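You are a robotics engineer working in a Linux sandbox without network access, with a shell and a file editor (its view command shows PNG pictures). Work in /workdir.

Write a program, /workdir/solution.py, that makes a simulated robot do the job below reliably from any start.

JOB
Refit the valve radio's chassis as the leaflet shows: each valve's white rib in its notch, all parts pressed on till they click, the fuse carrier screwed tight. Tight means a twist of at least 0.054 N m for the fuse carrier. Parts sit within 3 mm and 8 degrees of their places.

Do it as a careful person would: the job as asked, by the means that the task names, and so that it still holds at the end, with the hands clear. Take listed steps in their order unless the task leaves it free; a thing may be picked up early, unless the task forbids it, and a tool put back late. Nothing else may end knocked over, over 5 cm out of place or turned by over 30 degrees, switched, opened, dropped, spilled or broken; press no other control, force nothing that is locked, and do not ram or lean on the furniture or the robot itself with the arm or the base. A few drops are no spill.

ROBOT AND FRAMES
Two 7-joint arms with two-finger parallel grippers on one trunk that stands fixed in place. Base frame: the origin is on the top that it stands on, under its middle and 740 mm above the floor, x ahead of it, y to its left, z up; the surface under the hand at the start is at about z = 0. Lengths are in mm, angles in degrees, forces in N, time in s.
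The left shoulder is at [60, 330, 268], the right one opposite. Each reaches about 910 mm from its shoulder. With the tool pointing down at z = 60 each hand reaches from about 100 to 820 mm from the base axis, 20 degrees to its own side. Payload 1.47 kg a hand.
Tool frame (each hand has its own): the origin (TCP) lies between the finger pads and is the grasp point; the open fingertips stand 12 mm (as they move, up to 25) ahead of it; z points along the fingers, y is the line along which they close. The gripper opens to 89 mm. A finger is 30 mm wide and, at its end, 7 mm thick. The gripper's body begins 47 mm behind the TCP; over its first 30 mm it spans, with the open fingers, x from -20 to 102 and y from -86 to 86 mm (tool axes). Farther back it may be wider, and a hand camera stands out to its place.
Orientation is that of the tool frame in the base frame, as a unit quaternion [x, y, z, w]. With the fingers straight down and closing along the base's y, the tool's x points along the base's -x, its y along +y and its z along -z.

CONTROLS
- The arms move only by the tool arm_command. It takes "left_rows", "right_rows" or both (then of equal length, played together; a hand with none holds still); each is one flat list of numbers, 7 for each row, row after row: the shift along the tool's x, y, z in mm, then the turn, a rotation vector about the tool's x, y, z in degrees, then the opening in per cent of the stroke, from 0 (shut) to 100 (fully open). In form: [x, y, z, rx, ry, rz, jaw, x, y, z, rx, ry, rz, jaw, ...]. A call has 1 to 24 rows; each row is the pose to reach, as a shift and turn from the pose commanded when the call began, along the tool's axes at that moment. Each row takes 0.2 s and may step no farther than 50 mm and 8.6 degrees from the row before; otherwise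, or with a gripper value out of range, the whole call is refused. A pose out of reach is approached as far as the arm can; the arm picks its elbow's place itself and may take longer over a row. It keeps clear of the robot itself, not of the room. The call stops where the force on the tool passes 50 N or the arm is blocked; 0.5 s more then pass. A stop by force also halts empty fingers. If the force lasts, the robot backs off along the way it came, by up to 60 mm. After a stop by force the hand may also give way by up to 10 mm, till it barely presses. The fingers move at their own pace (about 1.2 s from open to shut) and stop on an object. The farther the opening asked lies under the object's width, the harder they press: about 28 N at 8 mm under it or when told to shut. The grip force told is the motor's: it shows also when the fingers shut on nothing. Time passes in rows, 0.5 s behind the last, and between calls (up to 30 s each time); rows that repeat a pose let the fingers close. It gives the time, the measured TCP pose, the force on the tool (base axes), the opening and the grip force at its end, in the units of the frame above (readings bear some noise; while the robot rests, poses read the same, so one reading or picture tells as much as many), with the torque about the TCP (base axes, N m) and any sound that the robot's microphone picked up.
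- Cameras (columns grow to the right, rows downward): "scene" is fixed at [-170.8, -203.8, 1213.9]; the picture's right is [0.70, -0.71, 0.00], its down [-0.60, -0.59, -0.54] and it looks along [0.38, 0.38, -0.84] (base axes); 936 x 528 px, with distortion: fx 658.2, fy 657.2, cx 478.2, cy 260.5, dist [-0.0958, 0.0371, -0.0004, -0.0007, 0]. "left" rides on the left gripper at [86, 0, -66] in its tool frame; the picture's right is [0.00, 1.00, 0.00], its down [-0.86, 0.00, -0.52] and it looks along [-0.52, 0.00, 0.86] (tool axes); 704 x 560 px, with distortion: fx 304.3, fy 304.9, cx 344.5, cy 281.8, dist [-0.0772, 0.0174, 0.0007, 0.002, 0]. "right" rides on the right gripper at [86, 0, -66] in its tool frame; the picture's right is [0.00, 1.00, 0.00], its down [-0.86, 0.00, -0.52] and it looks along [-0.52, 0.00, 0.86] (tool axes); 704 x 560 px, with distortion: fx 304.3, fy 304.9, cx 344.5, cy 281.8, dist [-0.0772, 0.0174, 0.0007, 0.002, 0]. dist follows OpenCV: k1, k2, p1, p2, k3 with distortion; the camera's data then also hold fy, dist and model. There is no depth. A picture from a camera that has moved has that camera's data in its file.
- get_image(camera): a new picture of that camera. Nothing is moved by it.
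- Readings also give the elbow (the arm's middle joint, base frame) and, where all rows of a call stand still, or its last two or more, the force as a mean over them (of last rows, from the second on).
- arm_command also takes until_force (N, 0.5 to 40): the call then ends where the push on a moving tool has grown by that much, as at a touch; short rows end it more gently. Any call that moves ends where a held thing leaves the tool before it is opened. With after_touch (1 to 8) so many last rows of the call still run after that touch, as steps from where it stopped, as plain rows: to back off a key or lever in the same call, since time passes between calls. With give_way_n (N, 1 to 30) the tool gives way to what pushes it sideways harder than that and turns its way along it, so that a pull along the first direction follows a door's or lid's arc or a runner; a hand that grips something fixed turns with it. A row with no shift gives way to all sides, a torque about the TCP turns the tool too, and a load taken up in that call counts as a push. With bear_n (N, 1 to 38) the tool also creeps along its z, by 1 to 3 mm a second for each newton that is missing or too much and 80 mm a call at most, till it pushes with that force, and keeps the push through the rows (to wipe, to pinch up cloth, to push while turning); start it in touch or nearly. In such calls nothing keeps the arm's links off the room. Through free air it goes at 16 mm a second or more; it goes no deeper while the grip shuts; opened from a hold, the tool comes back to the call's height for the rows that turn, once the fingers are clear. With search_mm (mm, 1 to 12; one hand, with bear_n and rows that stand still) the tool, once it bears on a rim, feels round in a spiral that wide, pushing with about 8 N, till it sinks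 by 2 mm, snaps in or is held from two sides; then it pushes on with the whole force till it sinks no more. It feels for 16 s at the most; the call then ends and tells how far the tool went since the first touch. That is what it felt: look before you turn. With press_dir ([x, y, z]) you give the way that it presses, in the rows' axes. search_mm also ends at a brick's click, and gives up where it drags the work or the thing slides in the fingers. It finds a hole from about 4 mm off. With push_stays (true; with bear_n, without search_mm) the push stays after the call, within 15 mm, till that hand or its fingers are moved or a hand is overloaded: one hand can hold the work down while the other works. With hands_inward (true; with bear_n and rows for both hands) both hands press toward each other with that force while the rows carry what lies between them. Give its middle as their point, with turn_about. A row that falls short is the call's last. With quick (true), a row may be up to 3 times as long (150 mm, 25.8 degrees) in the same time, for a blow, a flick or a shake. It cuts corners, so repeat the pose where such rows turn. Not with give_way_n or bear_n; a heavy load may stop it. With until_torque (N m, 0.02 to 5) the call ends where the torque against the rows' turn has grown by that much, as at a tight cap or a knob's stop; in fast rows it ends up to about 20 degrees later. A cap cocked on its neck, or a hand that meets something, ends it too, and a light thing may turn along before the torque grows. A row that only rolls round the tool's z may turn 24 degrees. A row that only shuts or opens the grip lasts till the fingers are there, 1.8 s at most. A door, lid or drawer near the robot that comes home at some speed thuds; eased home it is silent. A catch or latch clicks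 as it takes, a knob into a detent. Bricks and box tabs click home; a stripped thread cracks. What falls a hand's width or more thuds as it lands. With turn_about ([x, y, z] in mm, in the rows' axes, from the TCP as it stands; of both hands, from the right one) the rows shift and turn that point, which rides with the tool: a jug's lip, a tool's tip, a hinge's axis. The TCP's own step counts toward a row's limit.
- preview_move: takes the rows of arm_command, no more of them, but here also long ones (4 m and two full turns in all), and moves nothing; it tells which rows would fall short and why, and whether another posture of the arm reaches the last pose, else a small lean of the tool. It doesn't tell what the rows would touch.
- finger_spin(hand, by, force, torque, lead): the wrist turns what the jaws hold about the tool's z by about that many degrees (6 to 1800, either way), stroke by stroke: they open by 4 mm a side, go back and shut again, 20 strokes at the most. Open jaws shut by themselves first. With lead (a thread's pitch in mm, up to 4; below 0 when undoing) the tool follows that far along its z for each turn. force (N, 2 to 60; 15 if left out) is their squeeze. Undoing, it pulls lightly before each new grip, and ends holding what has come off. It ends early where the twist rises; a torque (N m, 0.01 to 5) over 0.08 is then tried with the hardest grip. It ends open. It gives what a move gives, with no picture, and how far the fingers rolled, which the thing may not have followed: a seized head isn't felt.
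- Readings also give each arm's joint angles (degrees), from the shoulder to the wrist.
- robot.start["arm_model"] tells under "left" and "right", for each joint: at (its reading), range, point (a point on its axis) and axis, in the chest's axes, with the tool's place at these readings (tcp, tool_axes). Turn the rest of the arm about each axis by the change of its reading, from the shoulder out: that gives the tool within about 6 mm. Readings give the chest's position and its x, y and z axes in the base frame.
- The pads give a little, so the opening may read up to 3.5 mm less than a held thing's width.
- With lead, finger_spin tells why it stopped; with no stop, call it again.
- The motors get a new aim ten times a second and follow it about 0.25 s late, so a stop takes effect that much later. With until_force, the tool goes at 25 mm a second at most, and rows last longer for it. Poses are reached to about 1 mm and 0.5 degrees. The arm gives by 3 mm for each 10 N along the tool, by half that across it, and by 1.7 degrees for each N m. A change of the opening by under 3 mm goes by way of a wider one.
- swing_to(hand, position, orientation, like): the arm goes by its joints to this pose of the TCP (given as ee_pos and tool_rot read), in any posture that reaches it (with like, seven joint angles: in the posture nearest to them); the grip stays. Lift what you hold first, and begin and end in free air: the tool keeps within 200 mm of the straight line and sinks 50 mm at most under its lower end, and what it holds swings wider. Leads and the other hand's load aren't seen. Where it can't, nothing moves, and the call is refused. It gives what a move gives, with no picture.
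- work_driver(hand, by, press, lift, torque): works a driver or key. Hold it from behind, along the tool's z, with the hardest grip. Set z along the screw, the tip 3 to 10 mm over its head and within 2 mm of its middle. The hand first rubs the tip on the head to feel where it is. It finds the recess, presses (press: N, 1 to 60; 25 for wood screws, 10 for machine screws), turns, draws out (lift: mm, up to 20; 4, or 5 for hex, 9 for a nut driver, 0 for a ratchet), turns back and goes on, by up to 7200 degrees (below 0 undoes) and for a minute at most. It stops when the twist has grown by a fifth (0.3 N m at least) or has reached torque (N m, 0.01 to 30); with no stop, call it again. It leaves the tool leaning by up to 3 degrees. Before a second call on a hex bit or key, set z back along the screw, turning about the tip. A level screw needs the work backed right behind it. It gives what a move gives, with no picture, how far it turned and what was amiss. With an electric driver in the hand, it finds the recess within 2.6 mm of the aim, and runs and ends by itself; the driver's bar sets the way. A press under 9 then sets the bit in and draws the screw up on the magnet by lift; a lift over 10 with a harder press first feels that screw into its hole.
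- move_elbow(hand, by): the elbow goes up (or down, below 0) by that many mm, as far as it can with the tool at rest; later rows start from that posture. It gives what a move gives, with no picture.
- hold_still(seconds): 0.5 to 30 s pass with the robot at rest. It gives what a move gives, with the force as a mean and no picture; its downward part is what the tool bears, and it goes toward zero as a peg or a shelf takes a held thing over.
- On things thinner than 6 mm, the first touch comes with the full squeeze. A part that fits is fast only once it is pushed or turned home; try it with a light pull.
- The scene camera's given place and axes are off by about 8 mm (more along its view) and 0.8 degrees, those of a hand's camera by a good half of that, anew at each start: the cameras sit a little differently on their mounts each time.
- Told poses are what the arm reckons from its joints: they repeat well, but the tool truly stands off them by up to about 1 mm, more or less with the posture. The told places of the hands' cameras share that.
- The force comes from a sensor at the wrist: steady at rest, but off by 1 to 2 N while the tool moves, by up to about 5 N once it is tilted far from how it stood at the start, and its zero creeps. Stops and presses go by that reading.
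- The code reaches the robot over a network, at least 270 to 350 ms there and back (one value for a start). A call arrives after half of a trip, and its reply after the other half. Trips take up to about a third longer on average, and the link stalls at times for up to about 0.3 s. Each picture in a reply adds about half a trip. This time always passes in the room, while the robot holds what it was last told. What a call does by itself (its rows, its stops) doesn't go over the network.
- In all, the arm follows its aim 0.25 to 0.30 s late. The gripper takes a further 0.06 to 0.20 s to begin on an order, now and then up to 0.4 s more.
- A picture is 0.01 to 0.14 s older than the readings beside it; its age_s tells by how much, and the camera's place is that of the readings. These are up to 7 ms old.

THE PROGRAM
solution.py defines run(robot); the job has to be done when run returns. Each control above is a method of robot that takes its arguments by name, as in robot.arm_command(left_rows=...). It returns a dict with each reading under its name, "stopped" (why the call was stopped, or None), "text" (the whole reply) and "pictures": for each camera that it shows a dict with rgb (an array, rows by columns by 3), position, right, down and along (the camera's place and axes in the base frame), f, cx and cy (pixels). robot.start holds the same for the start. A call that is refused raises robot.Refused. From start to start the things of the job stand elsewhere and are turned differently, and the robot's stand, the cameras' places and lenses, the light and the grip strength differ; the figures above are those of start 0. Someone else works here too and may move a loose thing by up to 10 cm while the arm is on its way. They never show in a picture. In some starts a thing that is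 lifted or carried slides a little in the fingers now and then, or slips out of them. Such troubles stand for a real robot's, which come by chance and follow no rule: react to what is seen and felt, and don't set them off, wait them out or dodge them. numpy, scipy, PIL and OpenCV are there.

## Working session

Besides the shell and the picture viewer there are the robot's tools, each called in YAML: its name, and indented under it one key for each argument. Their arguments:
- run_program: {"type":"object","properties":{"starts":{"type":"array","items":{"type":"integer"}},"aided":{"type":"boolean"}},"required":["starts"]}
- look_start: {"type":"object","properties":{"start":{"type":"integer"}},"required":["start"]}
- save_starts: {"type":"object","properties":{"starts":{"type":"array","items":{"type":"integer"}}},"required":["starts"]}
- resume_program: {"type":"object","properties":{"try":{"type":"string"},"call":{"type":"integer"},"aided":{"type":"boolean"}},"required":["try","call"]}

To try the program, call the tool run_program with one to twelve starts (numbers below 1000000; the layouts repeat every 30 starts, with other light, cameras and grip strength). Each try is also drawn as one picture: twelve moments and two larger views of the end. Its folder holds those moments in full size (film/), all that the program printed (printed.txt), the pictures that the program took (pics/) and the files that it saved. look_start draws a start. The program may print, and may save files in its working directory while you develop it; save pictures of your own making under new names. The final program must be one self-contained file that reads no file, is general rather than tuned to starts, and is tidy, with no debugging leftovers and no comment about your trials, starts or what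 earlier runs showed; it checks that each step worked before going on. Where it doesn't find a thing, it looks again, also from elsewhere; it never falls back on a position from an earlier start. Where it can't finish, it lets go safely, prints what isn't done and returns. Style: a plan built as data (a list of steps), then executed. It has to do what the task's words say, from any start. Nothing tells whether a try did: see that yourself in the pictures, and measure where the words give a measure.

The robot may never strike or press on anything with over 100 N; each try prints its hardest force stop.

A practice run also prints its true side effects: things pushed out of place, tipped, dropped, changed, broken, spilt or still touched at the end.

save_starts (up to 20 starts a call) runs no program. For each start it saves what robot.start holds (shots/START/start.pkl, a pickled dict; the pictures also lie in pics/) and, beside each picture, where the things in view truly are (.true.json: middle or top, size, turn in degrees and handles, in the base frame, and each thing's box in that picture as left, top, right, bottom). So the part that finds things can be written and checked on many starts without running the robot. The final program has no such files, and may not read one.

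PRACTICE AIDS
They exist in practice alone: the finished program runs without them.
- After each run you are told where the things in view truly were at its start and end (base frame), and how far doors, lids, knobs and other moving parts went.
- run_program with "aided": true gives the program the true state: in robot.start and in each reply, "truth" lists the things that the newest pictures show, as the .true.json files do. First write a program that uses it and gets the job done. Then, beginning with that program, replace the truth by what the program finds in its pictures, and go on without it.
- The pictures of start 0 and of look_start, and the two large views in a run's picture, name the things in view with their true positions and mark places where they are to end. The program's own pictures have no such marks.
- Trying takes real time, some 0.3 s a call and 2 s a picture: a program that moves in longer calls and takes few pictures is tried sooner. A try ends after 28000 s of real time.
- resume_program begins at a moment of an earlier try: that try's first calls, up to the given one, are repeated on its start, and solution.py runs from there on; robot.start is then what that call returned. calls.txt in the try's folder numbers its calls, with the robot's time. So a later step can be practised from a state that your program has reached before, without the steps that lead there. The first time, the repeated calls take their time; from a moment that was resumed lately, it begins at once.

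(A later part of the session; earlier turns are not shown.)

```bash
cd /workdir; cat src/i_plan.py src/j_scout.py src/k_job.py src/x_plan.py
```

```text
# ---------------------------------------------------------------- choosing grips and postures

FINGER_ROOM = 5.0
PITCHES = (0, 15, 30, 45)
Stop = namedtuple("Stop", "cost joints lift")


class Grip(namedtuple("Grip", "position axes width")):
    """The tool in a part's frame, and the part's width between the pads; one grip or an array of them."""

    def tool(self, thing):
        return thing.foot + self.position @ thing.axes.T, thing.axes @ self.axes

    def part(self, kind, position, axes):
        own = axes @ self.axes.T
        return Thing(kind, position - own @ self.position, own)

    def single(self, index):
        return Grip(self.position[index], self.axes[index], self.width)

    def turned(self, yaws):
        """The same grip at other places round the part's axis."""
        return Grip(turn(2, yaws) @ self.position, turn(2, yaws) @ self.axes, self.width)


def like_turns(kind):
    """The turns about its axis that leave a part the same."""
    return np.arange(0, 360, 360 / (kind.symmetry or 24))


def grips(thing, pitch, tight=False):
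    """Arrays of grips that lean by this much from a part's axis; for a tight spot also high and off-centre ones."""
    kind = thing.kind
    sides = [(np.arange(0, 360, 15), kind.radius)]
    if kind.breadth:
        sides = [((90, 270), kind.radius), ((0, 180), kind.breadth)]
    floors = {kind.floor, max(kind.floor, kind.waist()[-1] - 12)} if tight else {kind.floor}
    for (yaws, half), lean in itertools.product(sides, {pitch, -pitch}):
        yaw, floor, shift = np.array(list(itertools.product(yaws, floors, (0, -8, 8) if tight else (0,))), float).T
        axes = tool_axes(yaw, lean)
        height = floor + 10.3 * math.cos(math.radians(pitch)) + 15 * math.sin(math.radians(pitch))
        grip = Grip(np.outer(height, UP) + shift[:, None] * turn(2, yaw)[..., 0] - 14 * axes[..., 2], axes, 2 * half)
        positions, frames = grip.tool(thing)
        if not thing.standing:
            tips = carry_balls(hand_balls(grip.width)[len(BODY_BALLS):], positions, frames) @ (0, 0, 1, -1)
            rise = np.maximum(thing.rings(8)[..., 2].min() + 4 - tips.min(-1), 0)
            grip = grip._replace(position=grip.position + np.outer(rise, thing.axes[2]))
        x, _, z = np.moveaxis((np.outer(kind.waist(), UP) - grip.position[:, None]) @ axes, -1, 0)
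        upright = carry_balls(BODY_BALLS, grip.position, axes) @ (0, 0, 1, -1)
        sound = (((abs(x) < 14.5) & (z > -12) & (z < 24)).sum(-1) > 6) & (upright.min(-1) > 7)
        sound &= (abs(frames[:, 2, 1]) < 0.1) & (frames[:, 2, 2] < -0.4)
        if sound.any():
            yield grip.single(sound)


def squeezed(width):
    """Balls that cover the gripper while it closes on this width and opens again."""
    return np.r_[hand_balls(width + 2 * FINGER_ROOM), hand_balls(width)[len(BODY_BALLS):]]


class Planner:
    """Finds how a hand can get to a part and to the part's place, while the other hand is parked."""

    def __init__(self, arms, bench):
        self.arms, self.bench = arms, bench

    def parkings(self, hand):
        """Clear postures with the hand high up, those farthest from the other arm first."""
        joints = np.array([(q1, q2, 0, q4, 0, 180 - q2 - q4, self.arms.joints(hand)[6].clip(-100, 100))
                           for q1 in range(-75, 31, 15) for q2, q4 in ((-20, 110), (-30, 125))], float)
        spare = self.arms.gaps(hand, joints, self.bench.airspace(), hand_balls(FULL_OPENING), self.arms.balls(OTHER[hand])[:8])
        return joints[spare[:, 0] > min(30, spare[:, 0].max() - 1)]

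    def parked(self, hand):
        return self.arms.balls(hand, self.parkings(hand)[0])

    def clearance(self, grip, thing, ways):
        """The gripper's least room on its way out from a part in these directions; none if the part would catch."""
        obstacles, steps = self.bench.obstacles(but=thing), np.array([0, 12, 25, 45, 70, 100])
        obstacles = [each for each in obstacles if prism_gaps(np.r_[thing.middle, 0], [each]) < 300]
        shifts = np.pad(steps[:, None] * ways[..., None, :], ((0, 0), (0, 0), (0, 1)))[:, :, None]
        balls = carry_balls(squeezed(grip.width), *grip.tool(thing))
        room = tool_gap(balls, obstacles)
        free = room > 0
        room[free] = tool_gap(balls[free, None] + shifts[free], obstacles).min(-1)
        part = prism_gaps(thing.balls() + shifts, obstacles).min(-1)
        return np.where(part.min(-1) >= np.minimum(part[:, 0] - 0.5, 1), room, -1)

    def stops(self, hand, grip, thing, tight=False):
        """For each grip on a part there: the cost, the posture in the free air above it, and the way up to that."""
        (positions, axes), gripper, others = grip.tool(thing), squeezed(grip.width), self.parked(OTHER[hand])
        costs, joints, lifts = np.full(len(axes), np.inf), np.zeros((len(axes), 7)), np.zeros((len(axes), 3))
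        ways = [UP + slant * np.cross(axes[:, :, 1], UP) for slant in ((0, 0.6, -0.6) if tight else (0,))]
        rooms = np.array([self.clearance(grip, thing, way).clip(None, 8) for way in ways])
        room, ways = rooms.max(0), np.array(ways)[rooms.argmax(0), np.arange(len(axes))]
        free = np.argsort(-room, kind="stable")[:min((room > 1.5).sum(), 48)]
        if len(free):
            balls = carry_balls(gripper, positions[free], axes[free])
            balls = np.concatenate([balls, np.tile(thing.balls(), (len(free), 1, 1))], 1)
            rises = np.arange(12, 200, 12.0)[:, None, None] * ways[free]
            high = tool_gap(balls + np.pad(rises, ((0, 0), (0, 0), (0, 1)))[:, :, None], self.bench.skyline()) > 20
            lifts[free] = rises[np.where(high.any(0), high.argmax(0), -1), np.arange(len(free))]
            joints[free], costs[free] = self.arms.settle(
                hand, positions[free] + lifts[free], axes[free], self.bench.airspace(), gripper, others,
                room=2, ranks=range(0, 60, 4) if tight else (0, 3, 7, 12, 20))
            free = free[np.isfinite(costs[free])]
        if len(free):
            way = glide(hand, joints[free], -lifts[free], 3)
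            spare = self.arms.gaps(hand, np.nan_to_num(way), self.bench.obstacles(but=thing), gripper, others).min(1)
            good = np.isfinite(way).all((1, 2)) & (spare >= (1, 20, 35)).all(-1)
            strain = abs(way[:, -1] - joints[free]).max(-1) / 4 + np.maximum(posture_cost(way[:, -1]) - 30, 0)
            costs[free] += np.where(good, strain + 4 * (8 - room[free]), np.inf)
        return Stop(costs, joints, lifts)

    def fetching(self, thing, target, pitches, busy, tight=False):
        """The hand, grip and stop to pick a part with, so that it can go on to a target (None: anywhere)."""
        best = (np.inf, None)
        for pitch, hand in itertools.product(pitches, sorted(HANDS, key=lambda hand: hand != busy)):
            extra = 1.5 * abs(pitch - pitches[0]) + 20 * (hand != busy)
            reach = max(length(each.middle - SHOULDER[hand]) for each in (thing, target or thing))
            for grip in grips(thing, pitch, tight) if extra + 20 < best[0] and reach < 900 else ():
                stops = self.stops(hand, grip, thing, tight)
                costs = stops.cost + extra + self.dislike(hand, grip, thing)
                if target and costs.min() < best[0]:
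                    costs = costs + self.onward(hand, grip, target, np.isfinite(costs))
                index = costs.argmin()
                if costs[index] < best[0]:
                    best = costs[index], (hand, grip.single(index), Stop(*(each[index] for each in stops)))
        return best[1]

    def shifting(self, thing, busy):
        """Any way to pick a part up, in order to stand it elsewhere."""
        plain, tight = (PITCHES, (0, 8, 15, 23, 30, 38, 45, 60)) if thing.standing else ((45,), (45, 53, 38, 60, 30))
        return self.fetching(thing, None, plain, busy) or self.fetching(thing, None, tight, busy, tight=True)

    def hindrances(self, thing, busy):
        """The loose parts without which a part could be picked up."""
        loose = self.bench.loose
        near = sorted((other for other in loose if other is not thing and other.kind is not BLOCK
                       and length(other.middle - thing.middle) < 200), key=lambda other: length(other.middle - thing.middle))
        for group in [[other] for other in near[:4]] + [near[:count] for count in range(2, len(near) + 1)]:
            self.bench.loose = [other for other in loose if other not in group]
            freed = self.shifting(thing, busy)
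            self.bench.loose = loose
            if freed:
                return group[::-1]
        return []

    @staticmethod
    def dislike(hand, grip, thing):
        """The cost of grips like those that have failed, and of those that turn a rib from the camera."""
        costs = np.zeros(len(grip.axes))
        for failed_hand, failed_axes in thing.failed:
            alike = np.einsum("nij,ij->n", grip.tool(thing)[1], failed_axes) > 2.75
            costs += alike * (80 if failed_hand == hand else 40)
        return costs + 20 * (thing.kind.symmetry == 1) * (1 - grip.axes[:, 0, 0])

    def onward(self, hand, grip, target, wanted):
        """For each wanted grip the cost of putting the part on the target, in the best of its like turns."""
        costs, wanted = np.full(len(wanted), np.inf), np.flatnonzero(wanted)
        if target.kind.symmetry == 1:
            costs[wanted] = self.stops(hand, grip.single(wanted), target).cost
        else:
            costs[wanted] = self.stops(hand, grip.single(wanted[0]).turned(like_turns(target.kind)), target).cost.min()
        return costs

    def putting(self, hand, grip, target, yaws):
        """The target in the best of these turns, and the stop above it; None where there is no way."""
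        stops = self.stops(hand, grip.turned(yaws), target)
        index = stops.cost.argmin()
        if not np.isfinite(stops.cost[index]):
            return None
        return Thing(target.kind, target.foot, target.axes @ turn(2, yaws[index])), Stop(*(each[index] for each in stops))

    def spots(self, hand, near):
        """Free spots on the table that a hand can reach, the roomiest and handiest first."""
        bench = self.bench
        cells = bench.cells * (1, 1, 0)
        room = np.minimum(prism_gaps(np.c_[cells + UP, 0 * bench.covered], bench.obstacles()),
                          prism_gaps(np.c_[cells + 100 * UP, 0 * bench.covered], bench.room()) - 60)
        reach = np.array([length((cells - SHOULDER[each])[:, :2]) for each in (hand, near)])
        usable = (bench.on_table(cells, 90) & (cells[:, 1] > bench.leaflet[1] - 390) & (bench.covered > 0.5)
                  & (room > 42) & ((reach > 170) & (reach < 760)).all(0))
        worth = np.minimum(room, 110) - 0.4 * np.maximum(abs(reach - 430) - 140, 0).sum(0) - 0.05 * bench.off_chassis(cells)
        chosen = []
        for cell in cells[usable][np.argsort(-worth[usable])]:
            if all(length(cell - other) > 50 for other in chosen):
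                chosen.append(cell)
        return chosen


# ---------------------------------------------------------------- looking round

class Scout:
    """Takes the hands' cameras to where they show what is still unknown."""

    def __init__(self, arms, bench, planner):
        self.arms, self.bench, self.planner = arms, bench, planner
        self.random = np.random.default_rng(0)
        self.busy = None
        self.mounts = {}
        for hand in HANDS:
            (eye, sight), (position, axes) = bench.view(hand, arms.reply["pictures"]).told, arms.pose(hand)
            self.mounts[hand] = (eye - position) @ axes, axes.T @ sight

    def park(self, hand):
        for joints in self.planner.parkings(hand)[:4]:
            if self.arms.route(hand, joints, self.bench.airspace()) is not None:
                return self.arms.swing(hand, joints, self.bench.airspace())
        raise NoWay(f"the {hand} arm cannot get out of the way")

    def go(self, hand, joints):
        """Swing an arm into a posture, with the other one parked."""
        if self.busy != hand:
            self.park(OTHER[hand])
            self.busy = hand
        self.arms.swing(hand, joints, self.bench.airspace())

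    def visit(self, targets, worth, distances, hands=HANDS):
        """Bring a camera to the most rewarding of some poses that face the targets; returns its hand."""
        options, count = [], 70
        for hand in hands:
            offset, sight = self.mounts[hand]
            axes = tool_axes(self.random.uniform(0, 360, count), self.random.choice((-30, -15, 0, 0, 15, 30), count))
            rays = axes @ sight @ unit(np.array([0, -0.25, 1]))
            eyes = self.random.choice(targets, count) - rays * self.random.uniform(*distances, (count, 1))
            joints, costs = self.arms.settle(hand, eyes - axes @ offset, axes, self.bench.airspace(),
                                             hand_balls(self.arms.opening(hand)), self.planner.parked(OTHER[hand]))
            for i in np.flatnonzero(costs < 130):
                gain = worth(hand, eyes[i], axes[i] @ sight, self.arms.balls(hand, joints[i]))
                options.append((gain / (80 + costs[i] + 30 * (hand != self.busy)), hand, joints[i]))
        for gain, hand, joints in sorted(options, key=lambda option: -option[0])[:5]:
            if gain > 0:
                try:
                    self.go(hand, joints)
                    return hand
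                except NoWay:
                    continue
        return None

    def find_chassis(self, views):
        """Look over the table from high up till the chassis and the leaflet are found."""
        bench, unseen = self.bench, np.ones(len(self.bench.cells), bool)

        def worth(_, eye, axes, own):
            return (bench.clarity(eye, axes, bench.cells[unseen], own) > 0.35).sum()

        for attempt in range(10):
            hand = self.visit(bench.cells[unseen], worth, (470, 600))
            if hand:
                views.append(bench.view(hand))
                unseen &= bench.clarity(*views[-1].told, bench.cells, self.arms.balls(hand)) < 0.35
            if attempt >= 2 and bench.locate(views):
                return
            unseen |= unseen.mean() < 0.2
        raise Trouble("the chassis or its leaflet is nowhere to be seen")

    def calibrate(self, hand):
        """Pictures of the chassis with the hand turned all ways, which tell how its camera sits."""
        points, yaws, views = self.bench.chassis.place(self.bench.chassis.points[::6]), [], []

        def worth(_, eye, axes, own):
            novelty = min([80, *abs(wrap(np.array(yaws) - bearing(axes[:, 0])))]) + 5
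            return novelty * self.bench.clarity(eye, axes, points, own).clip(0, 1).sum()

        for _ in range(4):
            if self.visit(points, worth, (250, 400), [hand]) or self.visit(points, worth, (400, 560), [hand]):
                views.append(self.bench.look(hand).view)
                yaws.append(bearing(views[-1].axes[:, 0]))
        return views

    def sweep(self, clarity, done=lambda: False, views=None):
        """Look at the table till all of it has been seen this clearly, or till the search is done."""
        bench = self.bench
        for _ in range(16):
            beyond = (0, 0 if bench.edge_found else 120, 0)
            wanted = (bench.on_table(bench.cells - beyond, 15) & (bench.covered < clarity)
                      & (prism_gaps(np.c_[bench.cells, 0 * bench.covered], bench.room()[:-2] + bench.built()[:1]) > 10))
            cells = bench.cells[wanted]

            def worth(_, eye, axes, own):
                return (bench.clarity(eye, axes, cells, own) > clarity).sum() - 2

            hand = not done() and len(cells) and self.visit(cells, worth, (170 / clarity, 230 / clarity))
            if not hand:
                return
            view = bench.look(hand).view
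            if views is not None:
                views.append(view)
                bench.measure_edges(views)

    def survey(self):
        views = [self.bench.view(camera, self.arms.robot.start["pictures"]) for camera in ("scene", *HANDS)]
        self.find_chassis(views)
        self.bench.measure_edges(views)
        for hand in sorted(HANDS, key=lambda hand: length(self.bench.chassis.place((0, 0, 0)) - SHOULDER[hand])):
            views += self.calibrate(hand)
        self.bench.measure_edges(views)
        self.sweep(0.58, views=views)

    def find(self, kind):
        """The loose parts of a kind; where none is known, the table is searched anew, and closer."""
        for clarity in (0.58, 0.8, 1.0):
            if not self.bench.stock(kind):
                self.bench.covered[:] = 0
                self.sweep(clarity, done=lambda: self.bench.stock(kind))
        return self.bench.stock(kind)

    def find_rib(self, valve):
        """Look at a standing valve from round about till its rib shows; tells whether it did."""
        outward = circle(1, 0, 36)
        for _ in range(5):
            if valve not in self.bench.loose or rib_bearing(valve.stripes) is not None:
                break
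            points, others = valve.foot + 15 * outward + 4 * UP, self.bench.obstacles(but=valve)
            unseen = 0.02 + (valve.stripes[1, ::5] < 0.05)

            def worth(_, eye, axes, own):
                facing = (unit(eye - points) * outward).sum(-1) * 304 / length(eye - points)
                shown = (self.bench.clarity(eye, axes, points, own) > 0) & ~hidden(eye, points, others)
                return (unseen * shown * (facing > 0.5) * facing).sum()

            hand = self.visit([valve.foot + 25 * UP], worth, (200, 280))
            if hand:
                self.bench.look(hand)
        return rib_bearing(valve.stripes) is not None


# ---------------------------------------------------------------- handling the parts

class Fitter:
    """Carries out the steps: picks a part up, brings it to its place, makes it fast and checks it."""

    def __init__(self, robot):
        self.robot, self.arms = robot, Arms(robot)
        self.bench = Bench(self.arms)
        self.planner = Planner(self.arms, self.bench)
        self.scout = Scout(self.arms, self.bench, self.planner)
        self.hand = self.kind = self.grip = self.origin = None
        self.way_up = None

    def held(self):
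        return self.grip.part(self.kind, *self.arms.pose(self.hand))

    def hold(self, kind, grip):
        self.kind, self.grip = kind, grip
        self.arms.load[self.hand] = grip.part(kind, np.zeros(3), np.eye(3)).balls() if grip else np.zeros((0, 4))

    def line_up(self, position, axes, **options):
        """Move to a pose, making up for how far the arm stands off its last aim."""
        (aimed_at, aimed_along), (at, along) = self.arms.aim[self.hand], self.arms.pose(self.hand)
        return self.arms.move(self.hand, position + aimed_at - at, axes @ along.T @ aimed_along, **options)

    def rise(self):
        """Back into free air, the way the hand came down."""
        if self.way_up is not None:
            (level, lift), position = self.way_up, self.arms.aim[self.hand][0]
            self.way_up = None
            if position[2] < level - 2:
                self.arms.move(self.hand, position + lift * (level - position[2]) / lift[2], step=20)

    def pick(self, thing, hand, grip, stop):
        """Close in on a loose part, looking at it again on the way down, grip it and lift it."""
        arms, bench, planned = self.arms, self.bench, grip.tool(thing)
        self.hand = hand
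        thing.failed.append((hand, planned[1]))
        self.scout.go(hand, stop.joints)
        self.way_up = planned[0][2] + stop.lift[2], stop.lift
        arms.move(hand, jaw=grip.width + 2 * FINGER_ROOM, dwell=2)
        tips = carry_balls(hand_balls(grip.width), *planned)[len(BODY_BALLS):] @ (0, 0, 1, -1)
        way = stop.lift / stop.lift[2]
        for height in (min(thing.prism().top - tips.min() + 8, stop.lift[2]), 0):
            bench.look(hand)
            if thing.seen != bench.looks:
                thing.trust -= 1
                raise Trouble(f"the {thing.kind.name} is not seen where it was")
            position, axes = grip.tool(thing)
            if (length(position - planned[0]) > 12 or length(spin_of(axes.T @ planned[1])) > 15
                    or tool_gap(carry_balls(squeezed(grip.width), position, axes), bench.obstacles(but=thing)) < 0):
                thing.failed.pop()
                raise Trouble(f"things round the {thing.kind.name} are not as they were")
            if height:
                stopped = self.line_up(position + height * way, axes, step=15, dwell=1)
            else:
                stopped = self.line_up(position, axes, step=5, until_force=4)
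            if stopped:
                raise Trouble(f"the hand met something on its way to the {thing.kind.name}")
        position, axes = arms.pose(hand)
        position, axes = (position - thing.foot) @ thing.axes, thing.axes.T @ axes
        position -= axes[:, 1] * (position @ grip.axes[:, 1])
        arms.move(hand, jaw=grip.width - 12)
        if not self.gripping(grip.width):
            arms.move(hand, jaw=grip.width + 2 * FINGER_ROOM)
            raise Trouble(f"the fingers closed to {arms.opening(hand)} mm, not on the {thing.kind.name}")
        bench.loose.remove(thing)
        self.origin = thing
        self.hold(thing.kind, Grip(position, grip.axes, grip.width))
        bench.look(hand, self.held())
        self.rise()
        self.check_grip()

    def gripping(self, width):
        return -4 < self.arms.opening(self.hand) - width < 2.5

    def check_grip(self):
        if not self.gripping(self.grip.width):
            name = self.kind.name
            self.hold(None, None)
            raise Trouble(f"the {name} has slipped out of the fingers")

    def bring(self, target, yaws):
        """Carry the held part over a target; returns the target in the turn that suits the arm."""
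        way = self.planner.putting(self.hand, self.grip, target, yaws)
        if way is None:
            raise NoWay(f"the {self.kind.name} cannot be brought there in this grip")
        target, stop = way
        self.scout.go(self.hand, stop.joints)
        self.way_up = self.grip.tool(target)[0][2] + stop.lift[2], stop.lift
        self.check_grip()
        return target

    def let_go(self):
        """Take the load off the part, open the fingers and draw them back."""
        self.arms.move(self.hand, jaw=self.grip.width + 2 * FINGER_ROOM)
        self.hold(None, None)
        self.rise()

    def set_down(self, near):
        """Stand the held part on a free spot that the given hand reaches well."""
        for spot in self.planner.spots(self.hand, near)[:12]:
            if length(spot - self.origin.foot) < 40:
                continue
            try:
                target = self.bring(Thing(self.kind, spot, np.eye(3)), np.arange(0, 360, 15))
            except NoWay:
                continue
            self.bench.look(self.hand, self.held())
            position, axes = self.grip.tool(target)
            balls = np.r_[carry_balls(squeezed(self.grip.width), position, axes), target.balls() + (0, 0, 25, 0)]
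            if tool_gap(balls, self.bench.obstacles()) < 0:
                continue
            self.line_up(position + 20 * UP, axes, step=15)
            self.line_up(position - 6 * UP, axes, step=4, until_force=3)
            self.let_go()
            target.doubt, target.trust = 3, 2
            self.bench.loose.append(target)
            self.bench.look(self.hand)
            return
        raise Trouble(f"there is no free spot for the {self.kind.name}")

    def fit(self, step):
        """Bring the held part over its place, make it fast there and let go."""
        arms, bench, hand = self.arms, self.bench, self.hand
        turned = self.bring(bench.seated(step), like_turns(step.kind))
        yaw = bearing(turned.axes[:, 0]) - bench.chassis.yaw
        for final in (False, True):
            sighting = bench.look(hand, self.held())
            if not sighting.chassis_found and not final:
                raise Trouble("the chassis is not seen where it was")
            target = Thing(step.kind, sighting.as_told(bench.chassis.place(step.seat)), turn(2, bench.chassis.yaw + yaw))
            position, axes = self.grip.tool(target)
            if self.line_up(position + (step.kind.entry + 5) * UP, axes, step=15, dwell=1):
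                raise Trouble(f"the {step.kind.name} met something above its place")
        arms.sounds.clear()
        step.finish(self, position, axes)
        self.let_go()
        bench.fitted.append(step)
        bench.look(hand)

    def depth_left(self, position):
        return self.arms.pose(self.hand)[0][2] - position[2]

    def push(self, force, **options):
        down = -self.arms.aim[self.hand][1][2]
        return self.arms.move(self.hand, dwell=3, bear_n=force, press_dir=down.tolist(), **options)

    def press(self, position, axes):
        """Push the part down its way till it clicks."""
        arms = self.arms
        self.line_up(position - 3 * UP, axes, step=4, until_force=4)
        if "snap" not in arms.sounds and self.depth_left(position) > 4:
            self.push(8, search_mm=3)
        for force in (8, 12):
            if "snap" not in arms.sounds:
                self.push(force)
        if "snap" not in arms.sounds and self.kind is not CAN:
            raise Trouble(f"the {self.kind.name} does not click home")

    def screw(self, position, axes):
        """Drop the carrier into its holder and turn it till it is tight."""
        arms = self.arms
        self.line_up(position - 3 * UP, axes, step=4, until_force=4)
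        if self.depth_left(position) > 4:
            self.push(6, search_mm=3)
        for _ in range(4):
            arms.note(self.robot.finger_spin(hand=self.hand, by=360, force=15, torque=0.07, lead=1.0))
            arms.aim[self.hand] = arms.pose(self.hand)
            if "twist" in arms.reply["text"]:
                return
        raise Trouble("the fuse carrier does not get tight")

    def fetch(self, step):
        """Get a step's part into a hand that can fit it, or do one thing toward that."""
        planner, target = self.planner, self.bench.seated(step)
        stock = self.scout.find(step.kind)
        if not stock:
            raise Trouble(f"no {step.kind.name} is to be seen")
        pitches = (0,) if step.finish is Fitter.screw else PITCHES
        for thing in stock:
            if thing.standing and (step.kind.symmetry != 1 or self.scout.find_rib(thing)):
                if way := planner.fetching(thing, target, pitches, self.scout.busy):
                    return self.pick(thing, *way)
        if stock[0] not in self.bench.loose:
            return None
        for group in (lambda: stock, lambda: planner.hindrances(stock[0], self.scout.busy)):
            for thing in group():
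                if way := planner.shifting(thing, self.scout.busy):
                    self.pick(thing, *way)
                    return self.set_down(min(HANDS, key=lambda hand: length(target.foot - SHOULDER[hand])))
        raise Trouble(f"no hand can get at the {step.kind.name}")

    def carry_out(self, step):
        """Do one step, trying afresh after each trouble; tells whether it got done."""
        for _ in range(8):
            try:
                if self.grip:
                    self.set_down(self.hand)
                self.fetch(step)
                if self.grip:
                    self.fit(step)
                    return True
            except Trouble as trouble:
                print(f"{step.kind.name}: {trouble}")
                self.rise()
        return False


# ---------------------------------------------------------------- the plan

# A step: the kind of part, the place of its foot in the chassis' frame, and how it is made fast.
Step = namedtuple("Step", "kind seat finish")
PLAN = [
    Step(KNOB, (5, -80, 47.6), Fitter.press),
    Step(KNOB, (69, -80, 47.6), Fitter.press),
    Step(KNOB, (133, -80, 47.6), Fitter.press),
    Step(COILS[0], (-58, -62, 45), Fitter.press),
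    Step(COILS[1], (-103, -62, 45), Fitter.press),
    Step(COILS[2], (-148, -62, 45), Fitter.press),
    Step(FUSE, (146, 76, 85), Fitter.screw),
    Step(LINK, (109, 76, 82), Fitter.press),
    Step(CAPACITOR, (-12, 75, 45), Fitter.press),
    Step(CAPACITOR, (45, 75, 45), Fitter.press),
    Step(FILTER, (-75, 12, 45), Fitter.press),
    Step(FILTER, (45, 12, 45), Fitter.press),
    Step(BLUE, (105, 12, 45), Fitter.press),
    Step(GOLD, (-15, 12, 45), Fitter.press),
    Step(RED, (-135, 12, 45), Fitter.press),
    Step(SILVER, (-72, 75, 45), Fitter.press),
    Step(BLACK, (-135, 75, 45), Fitter.press),
    Step(CAN, (-135, 12, 45), Fitter.press),
    Step(CAN, (-15, 12, 45), Fitter.press),
    Step(CAN, (105, 12, 45), Fitter.press),
]


def run(robot):
    fitter = Fitter(robot)
    fitter.scout.survey()
    for step in PLAN:
        if not fitter.carry_out(step):
            print("not done:", step.kind.name)
    for hand in HANDS:
        fitter.scout.park(hand)
```

```bash
cd /workdir; cat dev/build.sh dev/harness.py dev/x_data.py dev/packnet.py dev/core.py; cat dev/fits.py
```

```text
#!/bin/bash
# build.sh [dev extra.py]
cd /workdir; cat src/[a-y]_*.py > solution.py
if [ "$1" = dev ]; then cat dev/harness.py $2 >> solution.py; fi
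python3 -m py_compile solution.py && wc -c solution.py


# ================================================================ DEV HARNESS
import os, pickle, time
np.set_printoptions(precision=1, suppress=True, linewidth=200, floatmode='fixed')
LOG = open('log.txt', 'w'); REC = open('rec.pkl', 'wb')
def log(*a): print(*a, file=LOG, flush=True)
class Spy:
    def __init__(s, r): s.r = r; s.start = r.start; s.Refused = r.Refused; s.n = 0; s.truth = r.start.get('truth'); s.t = 0
    def __getattr__(s, name):
        def f(**kw):
            try: o = getattr(s.r, name)(**kw)
            except s.r.Refused as e: log('   REFUSED', name, str(e)[:150]); s.n += REFUSALS_COUNT; raise
            s.n += 1
            if name == 'get_image': s.truth = o.get('truth'); s.pic = {k: v for k, v in o['pictures'][kw['camera']].items() if k != 'rgb'}; return o
            h = kw.get('hand') or ('left' if 'left_rows' in kw else 'right'); s.t = o['time']
            ex = [l[:400 if name == 'finger_spin' else 110].replace('tool went since the first touch', 'went') for l in o['text'].split('\n') if l and not re.match(r'(time|left_|right_|chest|head pan|(left|right) joints allow|stopped in|truth)', l)]
            rows = kw.get(h + '_rows')
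            log('  ', s.n, name[:5], h[0], o['time'], {k: v for k, v in kw.items() if not k.endswith('rows') and k not in ('position', 'orientation', 'like', 'hand', 'press_dir')} or '', np.array(o[h + '_ee_pos']), 'F', np.array(o[h + '_wrist_force']), 'M', *o[h + '_moment'], 'o', o[h + '_opening'], o[h + '_finger_force'], re.sub(r'.*hand\): ', '', o['stopped'] or '').replace('the force on the tool changed by as much as was asked', 'TOUCH')[:150 if name == 'finger_spin' else 40], *ex)
            return o
        return f
REFUSALS_COUNT = 1; MOVES = []
def truths(spy):
    T = spy.truth; T = (T['things'] if isinstance(T, dict) else T) or []
    return T
def true_near(spy, kind, middle):
    c = [t for t in truths(spy) if kind.name.endswith(t['name'].replace(' wave', ''))]
    return min(c, key=lambda t: length(np.array(t['centre']) - middle)) if c else None
def describe(spy, thing, frame=np.eye(3)):
    t = true_near(spy, thing.kind, thing.middle)
    if t is None: return 'no truth'
    y = '' if not thing.kind.symmetry else 'yaw %.1f' % wrap(t['yaw'] - 90 * (thing.kind.symmetry == 1) - bearing(thing.axes[:, 0]), 360 / thing.kind.symmetry)
    return '%s %s tilt %s' % ((np.array(t['centre']) - thing.middle) @ frame, y, t.get('tilt'))
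def instrument(F):
    spy, b = F.robot, F.bench; look = b.look; F.target = None
    def look2(hand, *a, **k):
        t0 = time.process_time(); s = look(hand, *a, **k); A = F.arms; extra = ''; R = A.pose(hand)[1]; R = turn(2, bearing(R[:, 1]) - 90)
        if F.grip: extra = 'held true-est(tool) ' + describe(spy, F.held(), R)
        elif F.target is not None: extra = 'target true-est ' + describe(spy, F.target, R) + ' doubt %.1f trust %.1f%s' % (F.target.doubt, F.target.trust, '' if F.target.seen == b.looks else ' UNSEEN')
        log('  ', spy.n, 'look', hand[0], 'chassis %d/%d' % (s.chassis_found, s.chassis_due), s.as_told(b.chassis.place((0, 0, 45))) - b.chassis.place((0, 0, 45)) if s.chassis_found else '', extra, 'cpu %.1f' % (time.process_time() - t0))
        pickle.dump(dict(call=spy.n, hand=hand, pic=spy.pic, truth=truths(spy), joints={h: A.joints(h) for h in HANDS}, opening={h: A.opening(h) for h in HANDS}, tcp=A.pose(hand), eye=s.true_eye, told_eye=(s.view.position, s.view.axes), found=s.chassis_found, state=b.chassis.state.copy(), leaflet=b.leaflet,
                         fitted=[(KINDS.index(st.kind), st.seat) for st in b.fitted], held=F.grip and (KINDS.index(F.kind), F.held().foot, F.held().axes), loose=[(KINDS.index(t.kind), t.foot, t.axes, t.trust, t.doubt, t.seen == b.looks) for t in b.loose], phase=F.phase), REC); REC.flush()
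        return s
    b.look = look2; F.phase = 'survey'; mv = F.arms.move
    def move(hand, position=None, axes=None, **k):
        r = mv(hand, position, axes, **k)
        if position is not None and not r: MOVES.append((spy.n, hand, F.phase, F.arms.aim[hand], F.arms.pose(hand), F.arms.joints(hand), k))
        return r
    F.arms.move = move
    def wrapm(name, before):
        m = getattr(F, name)
        def g(*a, **k):
            F.phase = name; before(*a, **k)
            try: return m(*a, **k)
            except Trouble as e: log('TROUBLE', e); raise
            finally: F.target = None; F.phase = 'other'
        setattr(F, name, g)
    def bp(thing, hand, grip, stop): F.target = thing; log('== pick', thing.kind.name, hand, thing.foot, 'pitch %.0f' % np.degrees(np.arccos(min(1, -grip.axes[2, 2]))), 'cost %.0f' % stop.cost, 'standing' if thing.standing else 'LYING')
    def bf(step): F.target = b.seated(step); log('== fit', step.kind.name, F.target.foot, 'tcp z %.1f' % F.grip.tool(F.target)[0][2])
    wrapm('pick', bp); wrapm('fit', bf); wrapm('set_down', lambda *a: log('== set down'))
    sv = F.scout.survey
    def survey():
        sv(); log('SURVEY', spy.t, 'chassis', b.chassis.state[12:], 'leaflet', np.array(b.leaflet), 'edges', b.edges, b.edge_found, 'stock', ''.join(str(len(b.stock(k))) for k in KINDS), 'cpu %.0f' % time.process_time())
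    F.scout.survey = survey
_init, _run = Fitter.__init__, run
def _init2(self, robot): _init(self, robot); instrument(self)
Fitter.__init__ = _init2
def run(robot):
    spy = Spy(robot)
    try: _run(spy)
    finally: print('time', spy.t, 'cpu %.0f' % time.process_time()); log('END', spy.t); pickle.dump(MOVES, open('moves.pkl', 'wb'))

# ---- data gathering: the close looks do not change the stock; ribs and places from the truth
_absorb = Bench.absorb
def absorb(self, sighting):
    spy = self.arms.robot
    if sighting.view.position[2] > 185: _absorb(self, sighting)
    for thing in self.loose:
        t = true_near(spy, thing.kind, thing.middle); near = t is not None and length(np.array(t['centre']) - thing.middle) < 8
        if sighting.view.position[2] <= 185 and (near or thing.kind is KNOB): thing.seen = self.looks
        if near and thing.standing and t['tilt'] < 5:
            thing.seen = self.looks; thing.trust = max(thing.trust, 2)
            if thing.kind.symmetry == 1:
                thing.stripes = np.array([np.exp(-(wrap(np.arange(0, 360, 2) - t['yaw'] + 90) / 6) ** 2), np.ones(180)]); thing.axes = turn(2, t['yaw'] - 90)
Bench.absorb = absorb
import pickle,sys,zlib,base64,numpy as np
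sys.path.insert(0,'/workdir/dev'); from net import SPEC
P=pickle.load(open(sys.argv[1],'rb')); L=int(sys.argv[2]); b=b''
for k,(t,i,o) in SPEC.items():
    W=P[k]; lv=L*(4 if k in('stem','out') else 1); sc=np.maximum(np.sqrt((W**2).mean((0,1)))*3/lv,abs(W).max((0,1))/127).astype('<f2')
    b+=sc.tobytes()+P[k+'b'].astype('<f2').tobytes()+(W/sc.astype('f4')).round().clip(-127,127).astype('i1').tobytes()
z=zlib.compressobj(9,8,15,9,zlib.Z_HUFFMAN_ONLY); s=base64.b85encode(z.compress(b)+z.flush()).decode()
items=[f'"{k}": {v}' for k,v in SPEC.items()]; rows=[', '.join(items[i:i+4]) for i in range(0,len(items),4)]
open('/workdir/src/y_net.py','w').write('\n\n# ---------------------------------------------------------------- the network\'s layers: taps, inputs, outputs; its weights\n\nNETWORK_SHAPE = {\n    '+',\n    '.join(rows)+'}\nNETWORK = """\n'+'\n'.join(s[i:i+120] for i in range(0,len(s),120))+'\n"""\n'); print(len(s))
import sys,glob,json,time; sys.path.insert(0,'/workdir/dev')
from vw import *
for f in sorted(glob.glob('/workdir/src/[a-y]_*.py')): exec(compile(open(f).read(),f,'exec'))
np.set_printoptions(precision=2,suppress=True,linewidth=170)
LAY={int(k):v for k,v in json.load(open('/workdir/dev/layouts.json')).items()}
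def screens(p): return np.concatenate([np.r_[arm_balls(h,p['joints'][h]),carry_balls(hand_balls(p['opening'][h]),*tool_pose(h,p['joints'][h]))] for h in HANDS])
def mkview(p): return View(p['hand'],p,screens(p))
import glob,re,sys,numpy as np,collections
pat=sys.argv[1]; show=sys.argv[2:] ; S=collections.defaultdict(collections.Counter)
num=lambda s:np.array([float(x) for x in s.split()])
for f in sorted(glob.glob(f'runs/{pat}/log.txt')):
    T=open(f).read().split('== ')
    for b in T:
        if not b.startswith('fit'): continue
        m=re.match(r'fit (.*?) \[.*tcp z ([\d.]+)',b); name,z=m[1],float(m[2]); seq=[]; F0=None; p0=None; first=None
        for l in b.split('\n')[1:]:
            a=re.match(r'\s*(\d+) (arm_c|finge) . [\d.]+ (\{.*?\})? ?\[(.*?)\] F \[(.*?)\]',l)
            if l.startswith('TROUBLE'): seq.append('FAIL'); break
            if not a: continue
            p,F=num(a[4]),num(a[5]); o=a[3] or ''
            if not o and not seq: F0,p0,first=F,p,a[1]; continue
            if not o and 'heard' not in l: continue
            k='S' if 'search' in o else 'P' if 'bear' in o else 'T' if 'until' in o else 'spin' if 'torque' in o else 'm'
            seq.append('%s(%.1f,%.1f,%.1f|%.0f,%.0f,%.0f)%s'%(k,*(p-p0)[:2],p[2]-z,*(F-F0),'*' if 'snap' in l else '')+('pop' if 'pop' in l else ''))
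        S[name.split()[-1] if 'filter' not in name else 'filter'][''.join(s[0]+('*' if '*' in s else '') for s in seq)]+=1
        if any(s in name for s in show) and not (len(seq)==1 and '*' in seq[0]): print(f.split('/')[1][4:],first,name.split()[0],*seq)
for k,v in S.items(): print(k,dict(v))
```

```bash
cd /workdir; cat dev/net.py; cat dev/mock1.py; ls runs | tail -n 40
```

```text
import numpy as np, cv2, pickle, glob, sys, time, os
from scipy.linalg.blas import sgemm
cv2.setNumThreads(1)
NOUT=18
# name: (taps, cin, cout)
SPEC={'stem':(1,48,16),'e1':(9,16,16),'d2':(1,64,24),'e2':(9,24,24),'d3':(1,96,32),'e3':(9,32,32),'d4':(1,128,44),'e4':(9,44,44),'f4':(9,44,44),
      'u3':(1,44,32),'g3':(9,32,32),'u2':(1,32,24),'g2':(9,24,24),'u1':(1,24,16),'g1':(9,16,16),'out':(1,16,NOUT)}
def init(rng):
    P={}
    for k,(t,a,b) in SPEC.items():
        P[k]=(rng.normal(size=(t,a,b))*np.sqrt((2 if t==1 and k[0]!='u' else .5)/(t*a))).astype('f4'); P[k+'b']=np.zeros(b,'f4')
    P['out']*=.2; P['outb'][0]=4; return P
def acc(c,a,b): sgemm(1.,b.T,a.T,1.,c.T,overwrite_c=1)
class Net:
    def __init__(s,P): s.P=P; s.G={k:np.zeros_like(v) for k,v in P.items()}
    def lin(s,k,x):
        W=s.P[k][0]; X=x.reshape(-1,x.shape[-1]); y=X@W; y+=s.P[k+'b']
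        def back(g,need=True):
            g=g.reshape(-1,g.shape[-1]); s.G[k][0]+=X.T@g; s.G[k+'b']+=np.ones(len(g),'f4')@g
            return (g@W.T).reshape(x.shape) if need else None
        return y.reshape(x.shape[:-1]+(-1,)),back
    def res(s,k,x,d=1):
        """x + conv(relu(x))"""
        H,Wd,c=x.shape; Wp=Wd+2*d; xp=np.zeros((H+2*d+1,Wp,c),'f4'); np.maximum(x,0,out=xp[d:d+H,d:d+Wd]); X=xp.reshape(-1,c); M=H*Wp; W=s.P[k]
        offs=[i*d*Wp+j*d for i in range(3) for j in range(3)]; y=np.empty((M,c),'f4'); y[:]=s.P[k+'b']
        for t,o in enumerate(offs): acc(y,X[o:o+M],W[t])
        def back(g):
            gp=np.zeros((H,Wp,c),'f4'); gp[:,:Wd]=g; gp=gp.reshape(-1,c); dX=np.zeros_like(X); s.G[k+'b']+=np.ones(M,'f4')@gp; Wt=np.ascontiguousarray(W.transpose(0,2,1))
            for t,o in enumerate(offs): s.G[k][t]+=X[o:o+M].T@gp; acc(dX[o:o+M],gp,Wt[t])
            r=dX.reshape(xp.shape)[d:d+H,d:d+Wd]*(x>0); r+=g; return r
        return x+y.reshape(H,Wp,c)[:,:Wd],back
    def run(s,x):
        H,W,_=x.shape; xp=np.pad(x,((1,1),(1,1),(0,0)),'edge'); col=np.lib.stride_tricks.sliding_window_view(xp,(4,4,3))[::2,::2,0].reshape(H//2,W//2,48)
        a,b0=s.lin('stem',col); a1,b1=s.res('e1',a); T=[]; skips=[a1]; a=a1
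        for l in '234':
            h,w,c=a.shape; m=a>0; z=(a*m).reshape(h//2,2,w//2,2,c).transpose(0,2,1,3,4).reshape(h//2,w//2,4*c)
            z,bd=s.lin('d'+l,z); a,be=s.res('e'+l,z); T.append((m,bd,be)); skips.append(a)
        a,bf=s.res('f4',a,2); U=[]
        for l in '321':
            m=a>0; z,bu=s.lin('u'+l,a*m); sk=skips[int(l)-1]; h,w,c=z.shape
            z=(sk.reshape(h,2,w,2,c)+z[:,None,:,None]).reshape(sk.shape); a,bg=s.res('g'+l,z); U.append((m,bu,bg))
        mo=a>0; y,bo=s.lin('out',a*mo)
        def back(g):
            g=bo(g)*mo; gs=[]
            for m,bu,bg in U[::-1]:
                g=bg(g); gs.append(g); g=bu(g[::2,::2]+g[1::2,::2]+g[::2,1::2]+g[1::2,1::2])*m
            g=bf(g)
            for (m,bd,be),gk in zip(T[::-1],gs[::-1]):
                g=bd(be(g)); h,w,c=g.shape; g=g.reshape(h,w,2,2,c//4).transpose(0,2,1,3,4).reshape(m.shape)*m; g+=gk
            b0(b1(g),False)
        return y,back
MIX=np.array([[.6,1.8,1.5],[.6,0,-3.],[.6,-1.8,1.5]],'f4')
def prep(rgb): return (np.log(rgb.astype('f4')+12)-np.array([4.7,4.5,4.2],'f4'))@MIX
def crops(d,rng,n,S=160):
    im=cv2.imdecode(d['jpg'],1)[...,::-1].astype('f4'); lab=cv2.imdecode(d['lab'],1); H,W=im.shape[:2]
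    half=None
    for _ in range(n):
        if d['cen'] and rng.random()<.72:
            cen=np.array(d['cen']); w=np.array([1,1,1,1,1.5,1.7,.8,1,1.2,1.5,1.2,1.7,1.2,.8,.7])[cen[:,2].astype(int)]*cen[:,3]*np.where((cen[:,4]<4)&(cen[:,4]>.5),1,.05); u=cen[rng.choice(len(cen),p=w/w.sum())]; z=1+(u[4]>rng.uniform(1.5,2.1)); c=u[:2]+rng.uniform(-45,45,2)*z
        else: c=rng.uniform((50,50),(W-50,H-50)); z=1+(d['plane'][int(c[1]//32),int(c[0]//32)]>rng.uniform(1.5,2.1))
        c=c.clip(55*z,(W-55*z,H-55*z)); sc=np.exp(rng.uniform(-.2,.25)); an=rng.uniform(0,6.284) if rng.random()<.5 else rng.normal(0,.2); A=sc*np.array([[np.cos(an),-np.sin(an)],[np.sin(an),np.cos(an)]])@np.diag([rng.choice((-1,1)),np.exp(rng.normal(0,.04))])
        if z==2 and half is None: half=cv2.resize(im,None,fx=.5,fy=.5,interpolation=cv2.INTER_AREA)
        x=cv2.warpAffine(im if z==1 else half,np.c_[A,(c+.5)/z-.5-A@np.full(2,(S-1)/2)],(S,S),flags=cv2.INTER_LINEAR|cv2.WARP_INVERSE_MAP,borderMode=cv2.BORDER_REPLICATE)
        y=cv2.warpAffine(lab,np.c_[2*z*A,c-z*A@np.full(2,(S-2)/2)],(S//2,S//2),flags=cv2.INTER_NEAREST|cv2.WARP_INVERSE_MAP)
        v=y[...,2]; q=(v.astype('i2')-1)//2/(10*z*sc); y[...,2]=np.where((v==0)|(q>2.5)|(y[...,0]>0)&(q<.42),0,2-v%2)
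        r=rng.random()
        if r<.25: x=cv2.GaussianBlur(x,(0,0),rng.uniform(.4,1.1))
        elif r<.55: x=(x+rng.uniform(.3,1.2)*(x-cv2.GaussianBlur(x,(0,0),1))).clip(0,255)
        g=x@np.full((3,1),1/3,'f4'); x=(g+(x-g)*np.float32(np.exp(rng.normal(0,.1)))).clip(0,255)
        x=100*(x/100)**np.float32(np.exp(rng.normal(0,.08)))*np.exp(rng.normal(0,.2)+rng.normal(0,.05,3)).astype('f4')
        x+=rng.standard_normal((S,S,1),dtype='f4')*np.float32(rng.uniform(0,4)/z*(rng.random()<.6))
        yield prep(x.clip(0,255)),y
def loss(y,t):
    z=y[...,:16]; z=np.exp(z-z.max(-1,keepdims=True)); p=z/(z@np.ones((16,1),'f4')); c=t[...,0].astype(int); ok=(t[...,2]>0).astype('f4'); fg=c>0
    w=ok*(1+2*cv2.dilate(fg.astype('u1'),np.ones((7,7)))).astype('f4'); pt=np.take_along_axis(p,c[...,None],-1); np.put_along_axis(p,c[...,None],pt-1,-1)
    g=np.empty_like(y); g[...,:16]=p*w[...,None]; e=y[...,16]-(t[...,1]/np.float32(127.5)-1); m=ok*fg; g[...,16]=(e*4).clip(-1,1)*m*1.5
    rb=(t[...,2]==2); pr=1/(1+np.exp(-y[...,17].clip(-30,30))); wr=ok*(1+3*((c>=9)&(c<=13)|rb)).astype('f4')*(1+.5*rb); g[...,17]=(pr-rb)*wr
    return g/np.float32(c.size),np.array([(-np.log(pt[...,0]+1e-9)*w).mean(),(abs(e)*m).sum(),m.sum(),((pt[...,0]<.5)*m).sum(),((pt[...,0]<.5)*ok*~fg).sum(),rb.sum(),(rb&(pr<.5)).sum(),(~rb&(pr>.5)&(ok>0)).sum()])
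def ortho(G):
    X=G/(np.linalg.norm(G)+1e-12); tr=X.shape[0]>X.shape[1]; X=X.T if tr else X
    for _ in range(5): A=X@X.T; X=3.4445*X+(-4.775*A+2.0315*A@A)@X
    return X.T if tr else X
if __name__=='__main__':
    out,steps,lr0=sys.argv[1],int(sys.argv[2]),float(sys.argv[3]); rng=np.random.default_rng(int(time.time()))
    P=init(rng); old=pickle.load(open(sys.argv[4],'rb')); P['outb'][17]=-5
    for k,v in old.items():
        if P[k].shape!=v.shape and k in SPEC: P[k]*=.3; P[k][:,v.shape[1]:,:v.shape[2]]=0
        P[k][tuple(slice(0,n) for n in v.shape)]=v
    N=Net(P)
    hold=set(eval(os.environ.get('HOLD','[]'))); D=[]; blob=open('/tmp/blob.bin','wb')
    for f in glob.glob('/workdir/data/*.pkl'):
        for d in pickle.load(open(f,'rb')):
            if d['n']%30 in hold: continue
            for key in('jpg','lab'): at=blob.tell(); blob.write(d[key].tobytes()); d[key]=(at,blob.tell())
            D.append(d)
    blob.close(); blob=np.memmap('/tmp/blob.bin','u1','r')
    for d in D:
        for key in('jpg','lab'): d[key]=blob[slice(*d[key])]
    pw=np.array([d.get('w',1.) for d in D]); pw/=pw.sum(); print(len(D),sum(v.size for v in P.values()),flush=True)
    M={k:np.zeros_like(v) for k,v in P.items()}; V={k:np.zeros_like(v) for k,v in P.items()}; pool=[]; st=0; t0=time.time()
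    for it in range(1,steps+1):
        lr=lr0*min(1,it/100,(steps-it+1)/(.6*steps)+.01)
        while len(pool)<150: pool+=list(crops(D[rng.choice(len(D),p=pw)],rng,4))
        for _ in range(8):
            x,t=pool.pop(rng.integers(len(pool))); y,back=N.run(x); g,l=loss(y,t); back(g); st=st+l
        for k in P:
            g=N.G[k]; M[k]=.93*M[k]+.07*g
            if k in SPEC and k!='out':
                u=(.93*M[k]+.07*g).reshape(-1,g.shape[-1]); P[k]*=np.float32(1-lr*.02); P[k]-=np.float32(lr)*ortho(u).reshape(g.shape)
            else: V[k]=.99*V[k]+.01*g*g; P[k]-=np.float32(lr*.3)*M[k]/(np.sqrt(V[k]/(1-.99**it))+1e-7)
            g[:]=0
        if it%250==0 or it==30:
            print(it,round(time.time()-t0),'loss %.4f h %.3f miss %.3f fp %.3f rib miss %.3f fp %.3f'%(st[0]/2000,st[1]/st[2]/2,st[3]/st[2],st[4]/st[2],st[6]/st[5],st[7]/st[5]),flush=True); st=0; pickle.dump(P,open(out,'wb'))
    pickle.dump(P,open(out,'wb'))
"""kinematic mock with true things: feasibility of the plan on all layouts"""
from labels import *
class Mock:
    class Refused(Exception): pass
    def __init__(s,n):
        s.start=pickle.load(open(f'/workdir/shots/{n}/start.pkl','rb')); s.q={h:np.array(s.start[h+'_joint angles']) for h in HANDS}; s.t=0; s.ns=0; s.op={h:88.8 for h in HANDS}; s.job=None
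    def rep(s,text=''):
        r={'text':text,'stopped':None,'time':s.t}
        for h in HANDS:
            p,R=tool_pose(h,s.q[h]); r.update({h+'_ee_pos':p,h+'_tool_rot':Rotation.from_matrix(R).as_quat(),h+'_joint angles':s.q[h],h+'_opening':s.op[h],h+'_wrist_force':[0,0,0],h+'_moment':[0,0,0]})
        return r
    def swing_to(s,hand,position,orientation,like): s.t+=swing_time(s.q[hand],np.array(like)); s.q[hand]=np.array(like); s.ns+=1; return s.rep()
    def finger_spin(s,**k): s.t+=8; return s.rep('twist')
    def arm_command(s,**k):
        h='left' if 'left_rows' in k else 'right'; rows=np.reshape(k[h+'_rows'],(-1,7)); s.t+=.85+.2*len(rows); p,R=tool_pose(h,s.q[h])
        if length(rows[-1,:3])>1e-6:
            q=glide(h,s.q[h],R@rows[-1,:3])[-1]
            if np.isnan(q).any(): print('   glide fails',p.round(),(R@rows[-1,:3]).round())
            else: s.q[h]=q
        o=rows[-1,6]*.888
        if abs(s.op[h]-o-12)>.01: s.op[h]=o+12 if abs(s.op[h]-o-22)<.01 and s.job.way_up is not None and length(rows[-1,:3])<1e-6 and len(rows)==1 else o
        return s.rep('heard: snap')
def fake(job,n):
    b=job.bench; b.chassis.state=CAL[n]['state'].copy(); r=ROOM[str(n)]; b.leaflet=r['leaf']; b.edges=np.array([r['back'],r['edge']]); b.edge_found=True; b.covered[:]=1
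    b.loose=[Thing(k,f,A,1,3) for k,f,A in static_things(n)]
    class S:
        chassis_found=100
        as_told=staticmethod(lambda p:p)
    def look(hand,held=None):
        b.looks+=1; job.robot.t+=.6
        for t in b.loose: t.seen=b.looks
        return S
    b.look=look; job.scout.find_rib=lambda t:True
if __name__=='__main__':
  for n in map(int,sys.argv[1:]):
    t=time.time(); m=Mock(n); job=m.job=Fitter(m); fake(job,n); log=[]; pick=job.pick; sd=job.set_down
    def p2(th,h,g,st): log.append(h[0]+('%d'%round(np.degrees(np.arccos(-g.axes[2,2].clip(-1,1)))) if g.axes[2,2]>-.99 else '')); return pick(th,h,g,st)
    def s2(near): log.append('<'+job.kind.name.split()[-2]+'>'); return sd(near)
    job.pick=p2; job.set_down=s2
    ok=[job.carry_out(s) for s in PLAN]
    print(n,sum(ok),'cpu %.0f sim %.0f swings %d'%(time.time()-t,m.t,m.ns),' '.join(log),flush=True)
008_start2
008_start3
008_start4
008_start5
008_start6
008_start7
008_start8
008_start9
009_start12
009_start13
009_start14
009_start15
009_start16
009_start17
009_start18
009_start19
009_start20
009_start21
009_start22
009_start23
010_start24
010_start25
010_start26
010_start27
010_start28
010_start29
011_start25
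011_start8
012_start100
012_start101
012_start102
012_start90
012_start91
012_start92
012_start93
012_start94
012_start95
012_start96
012_start97
012_start99
```

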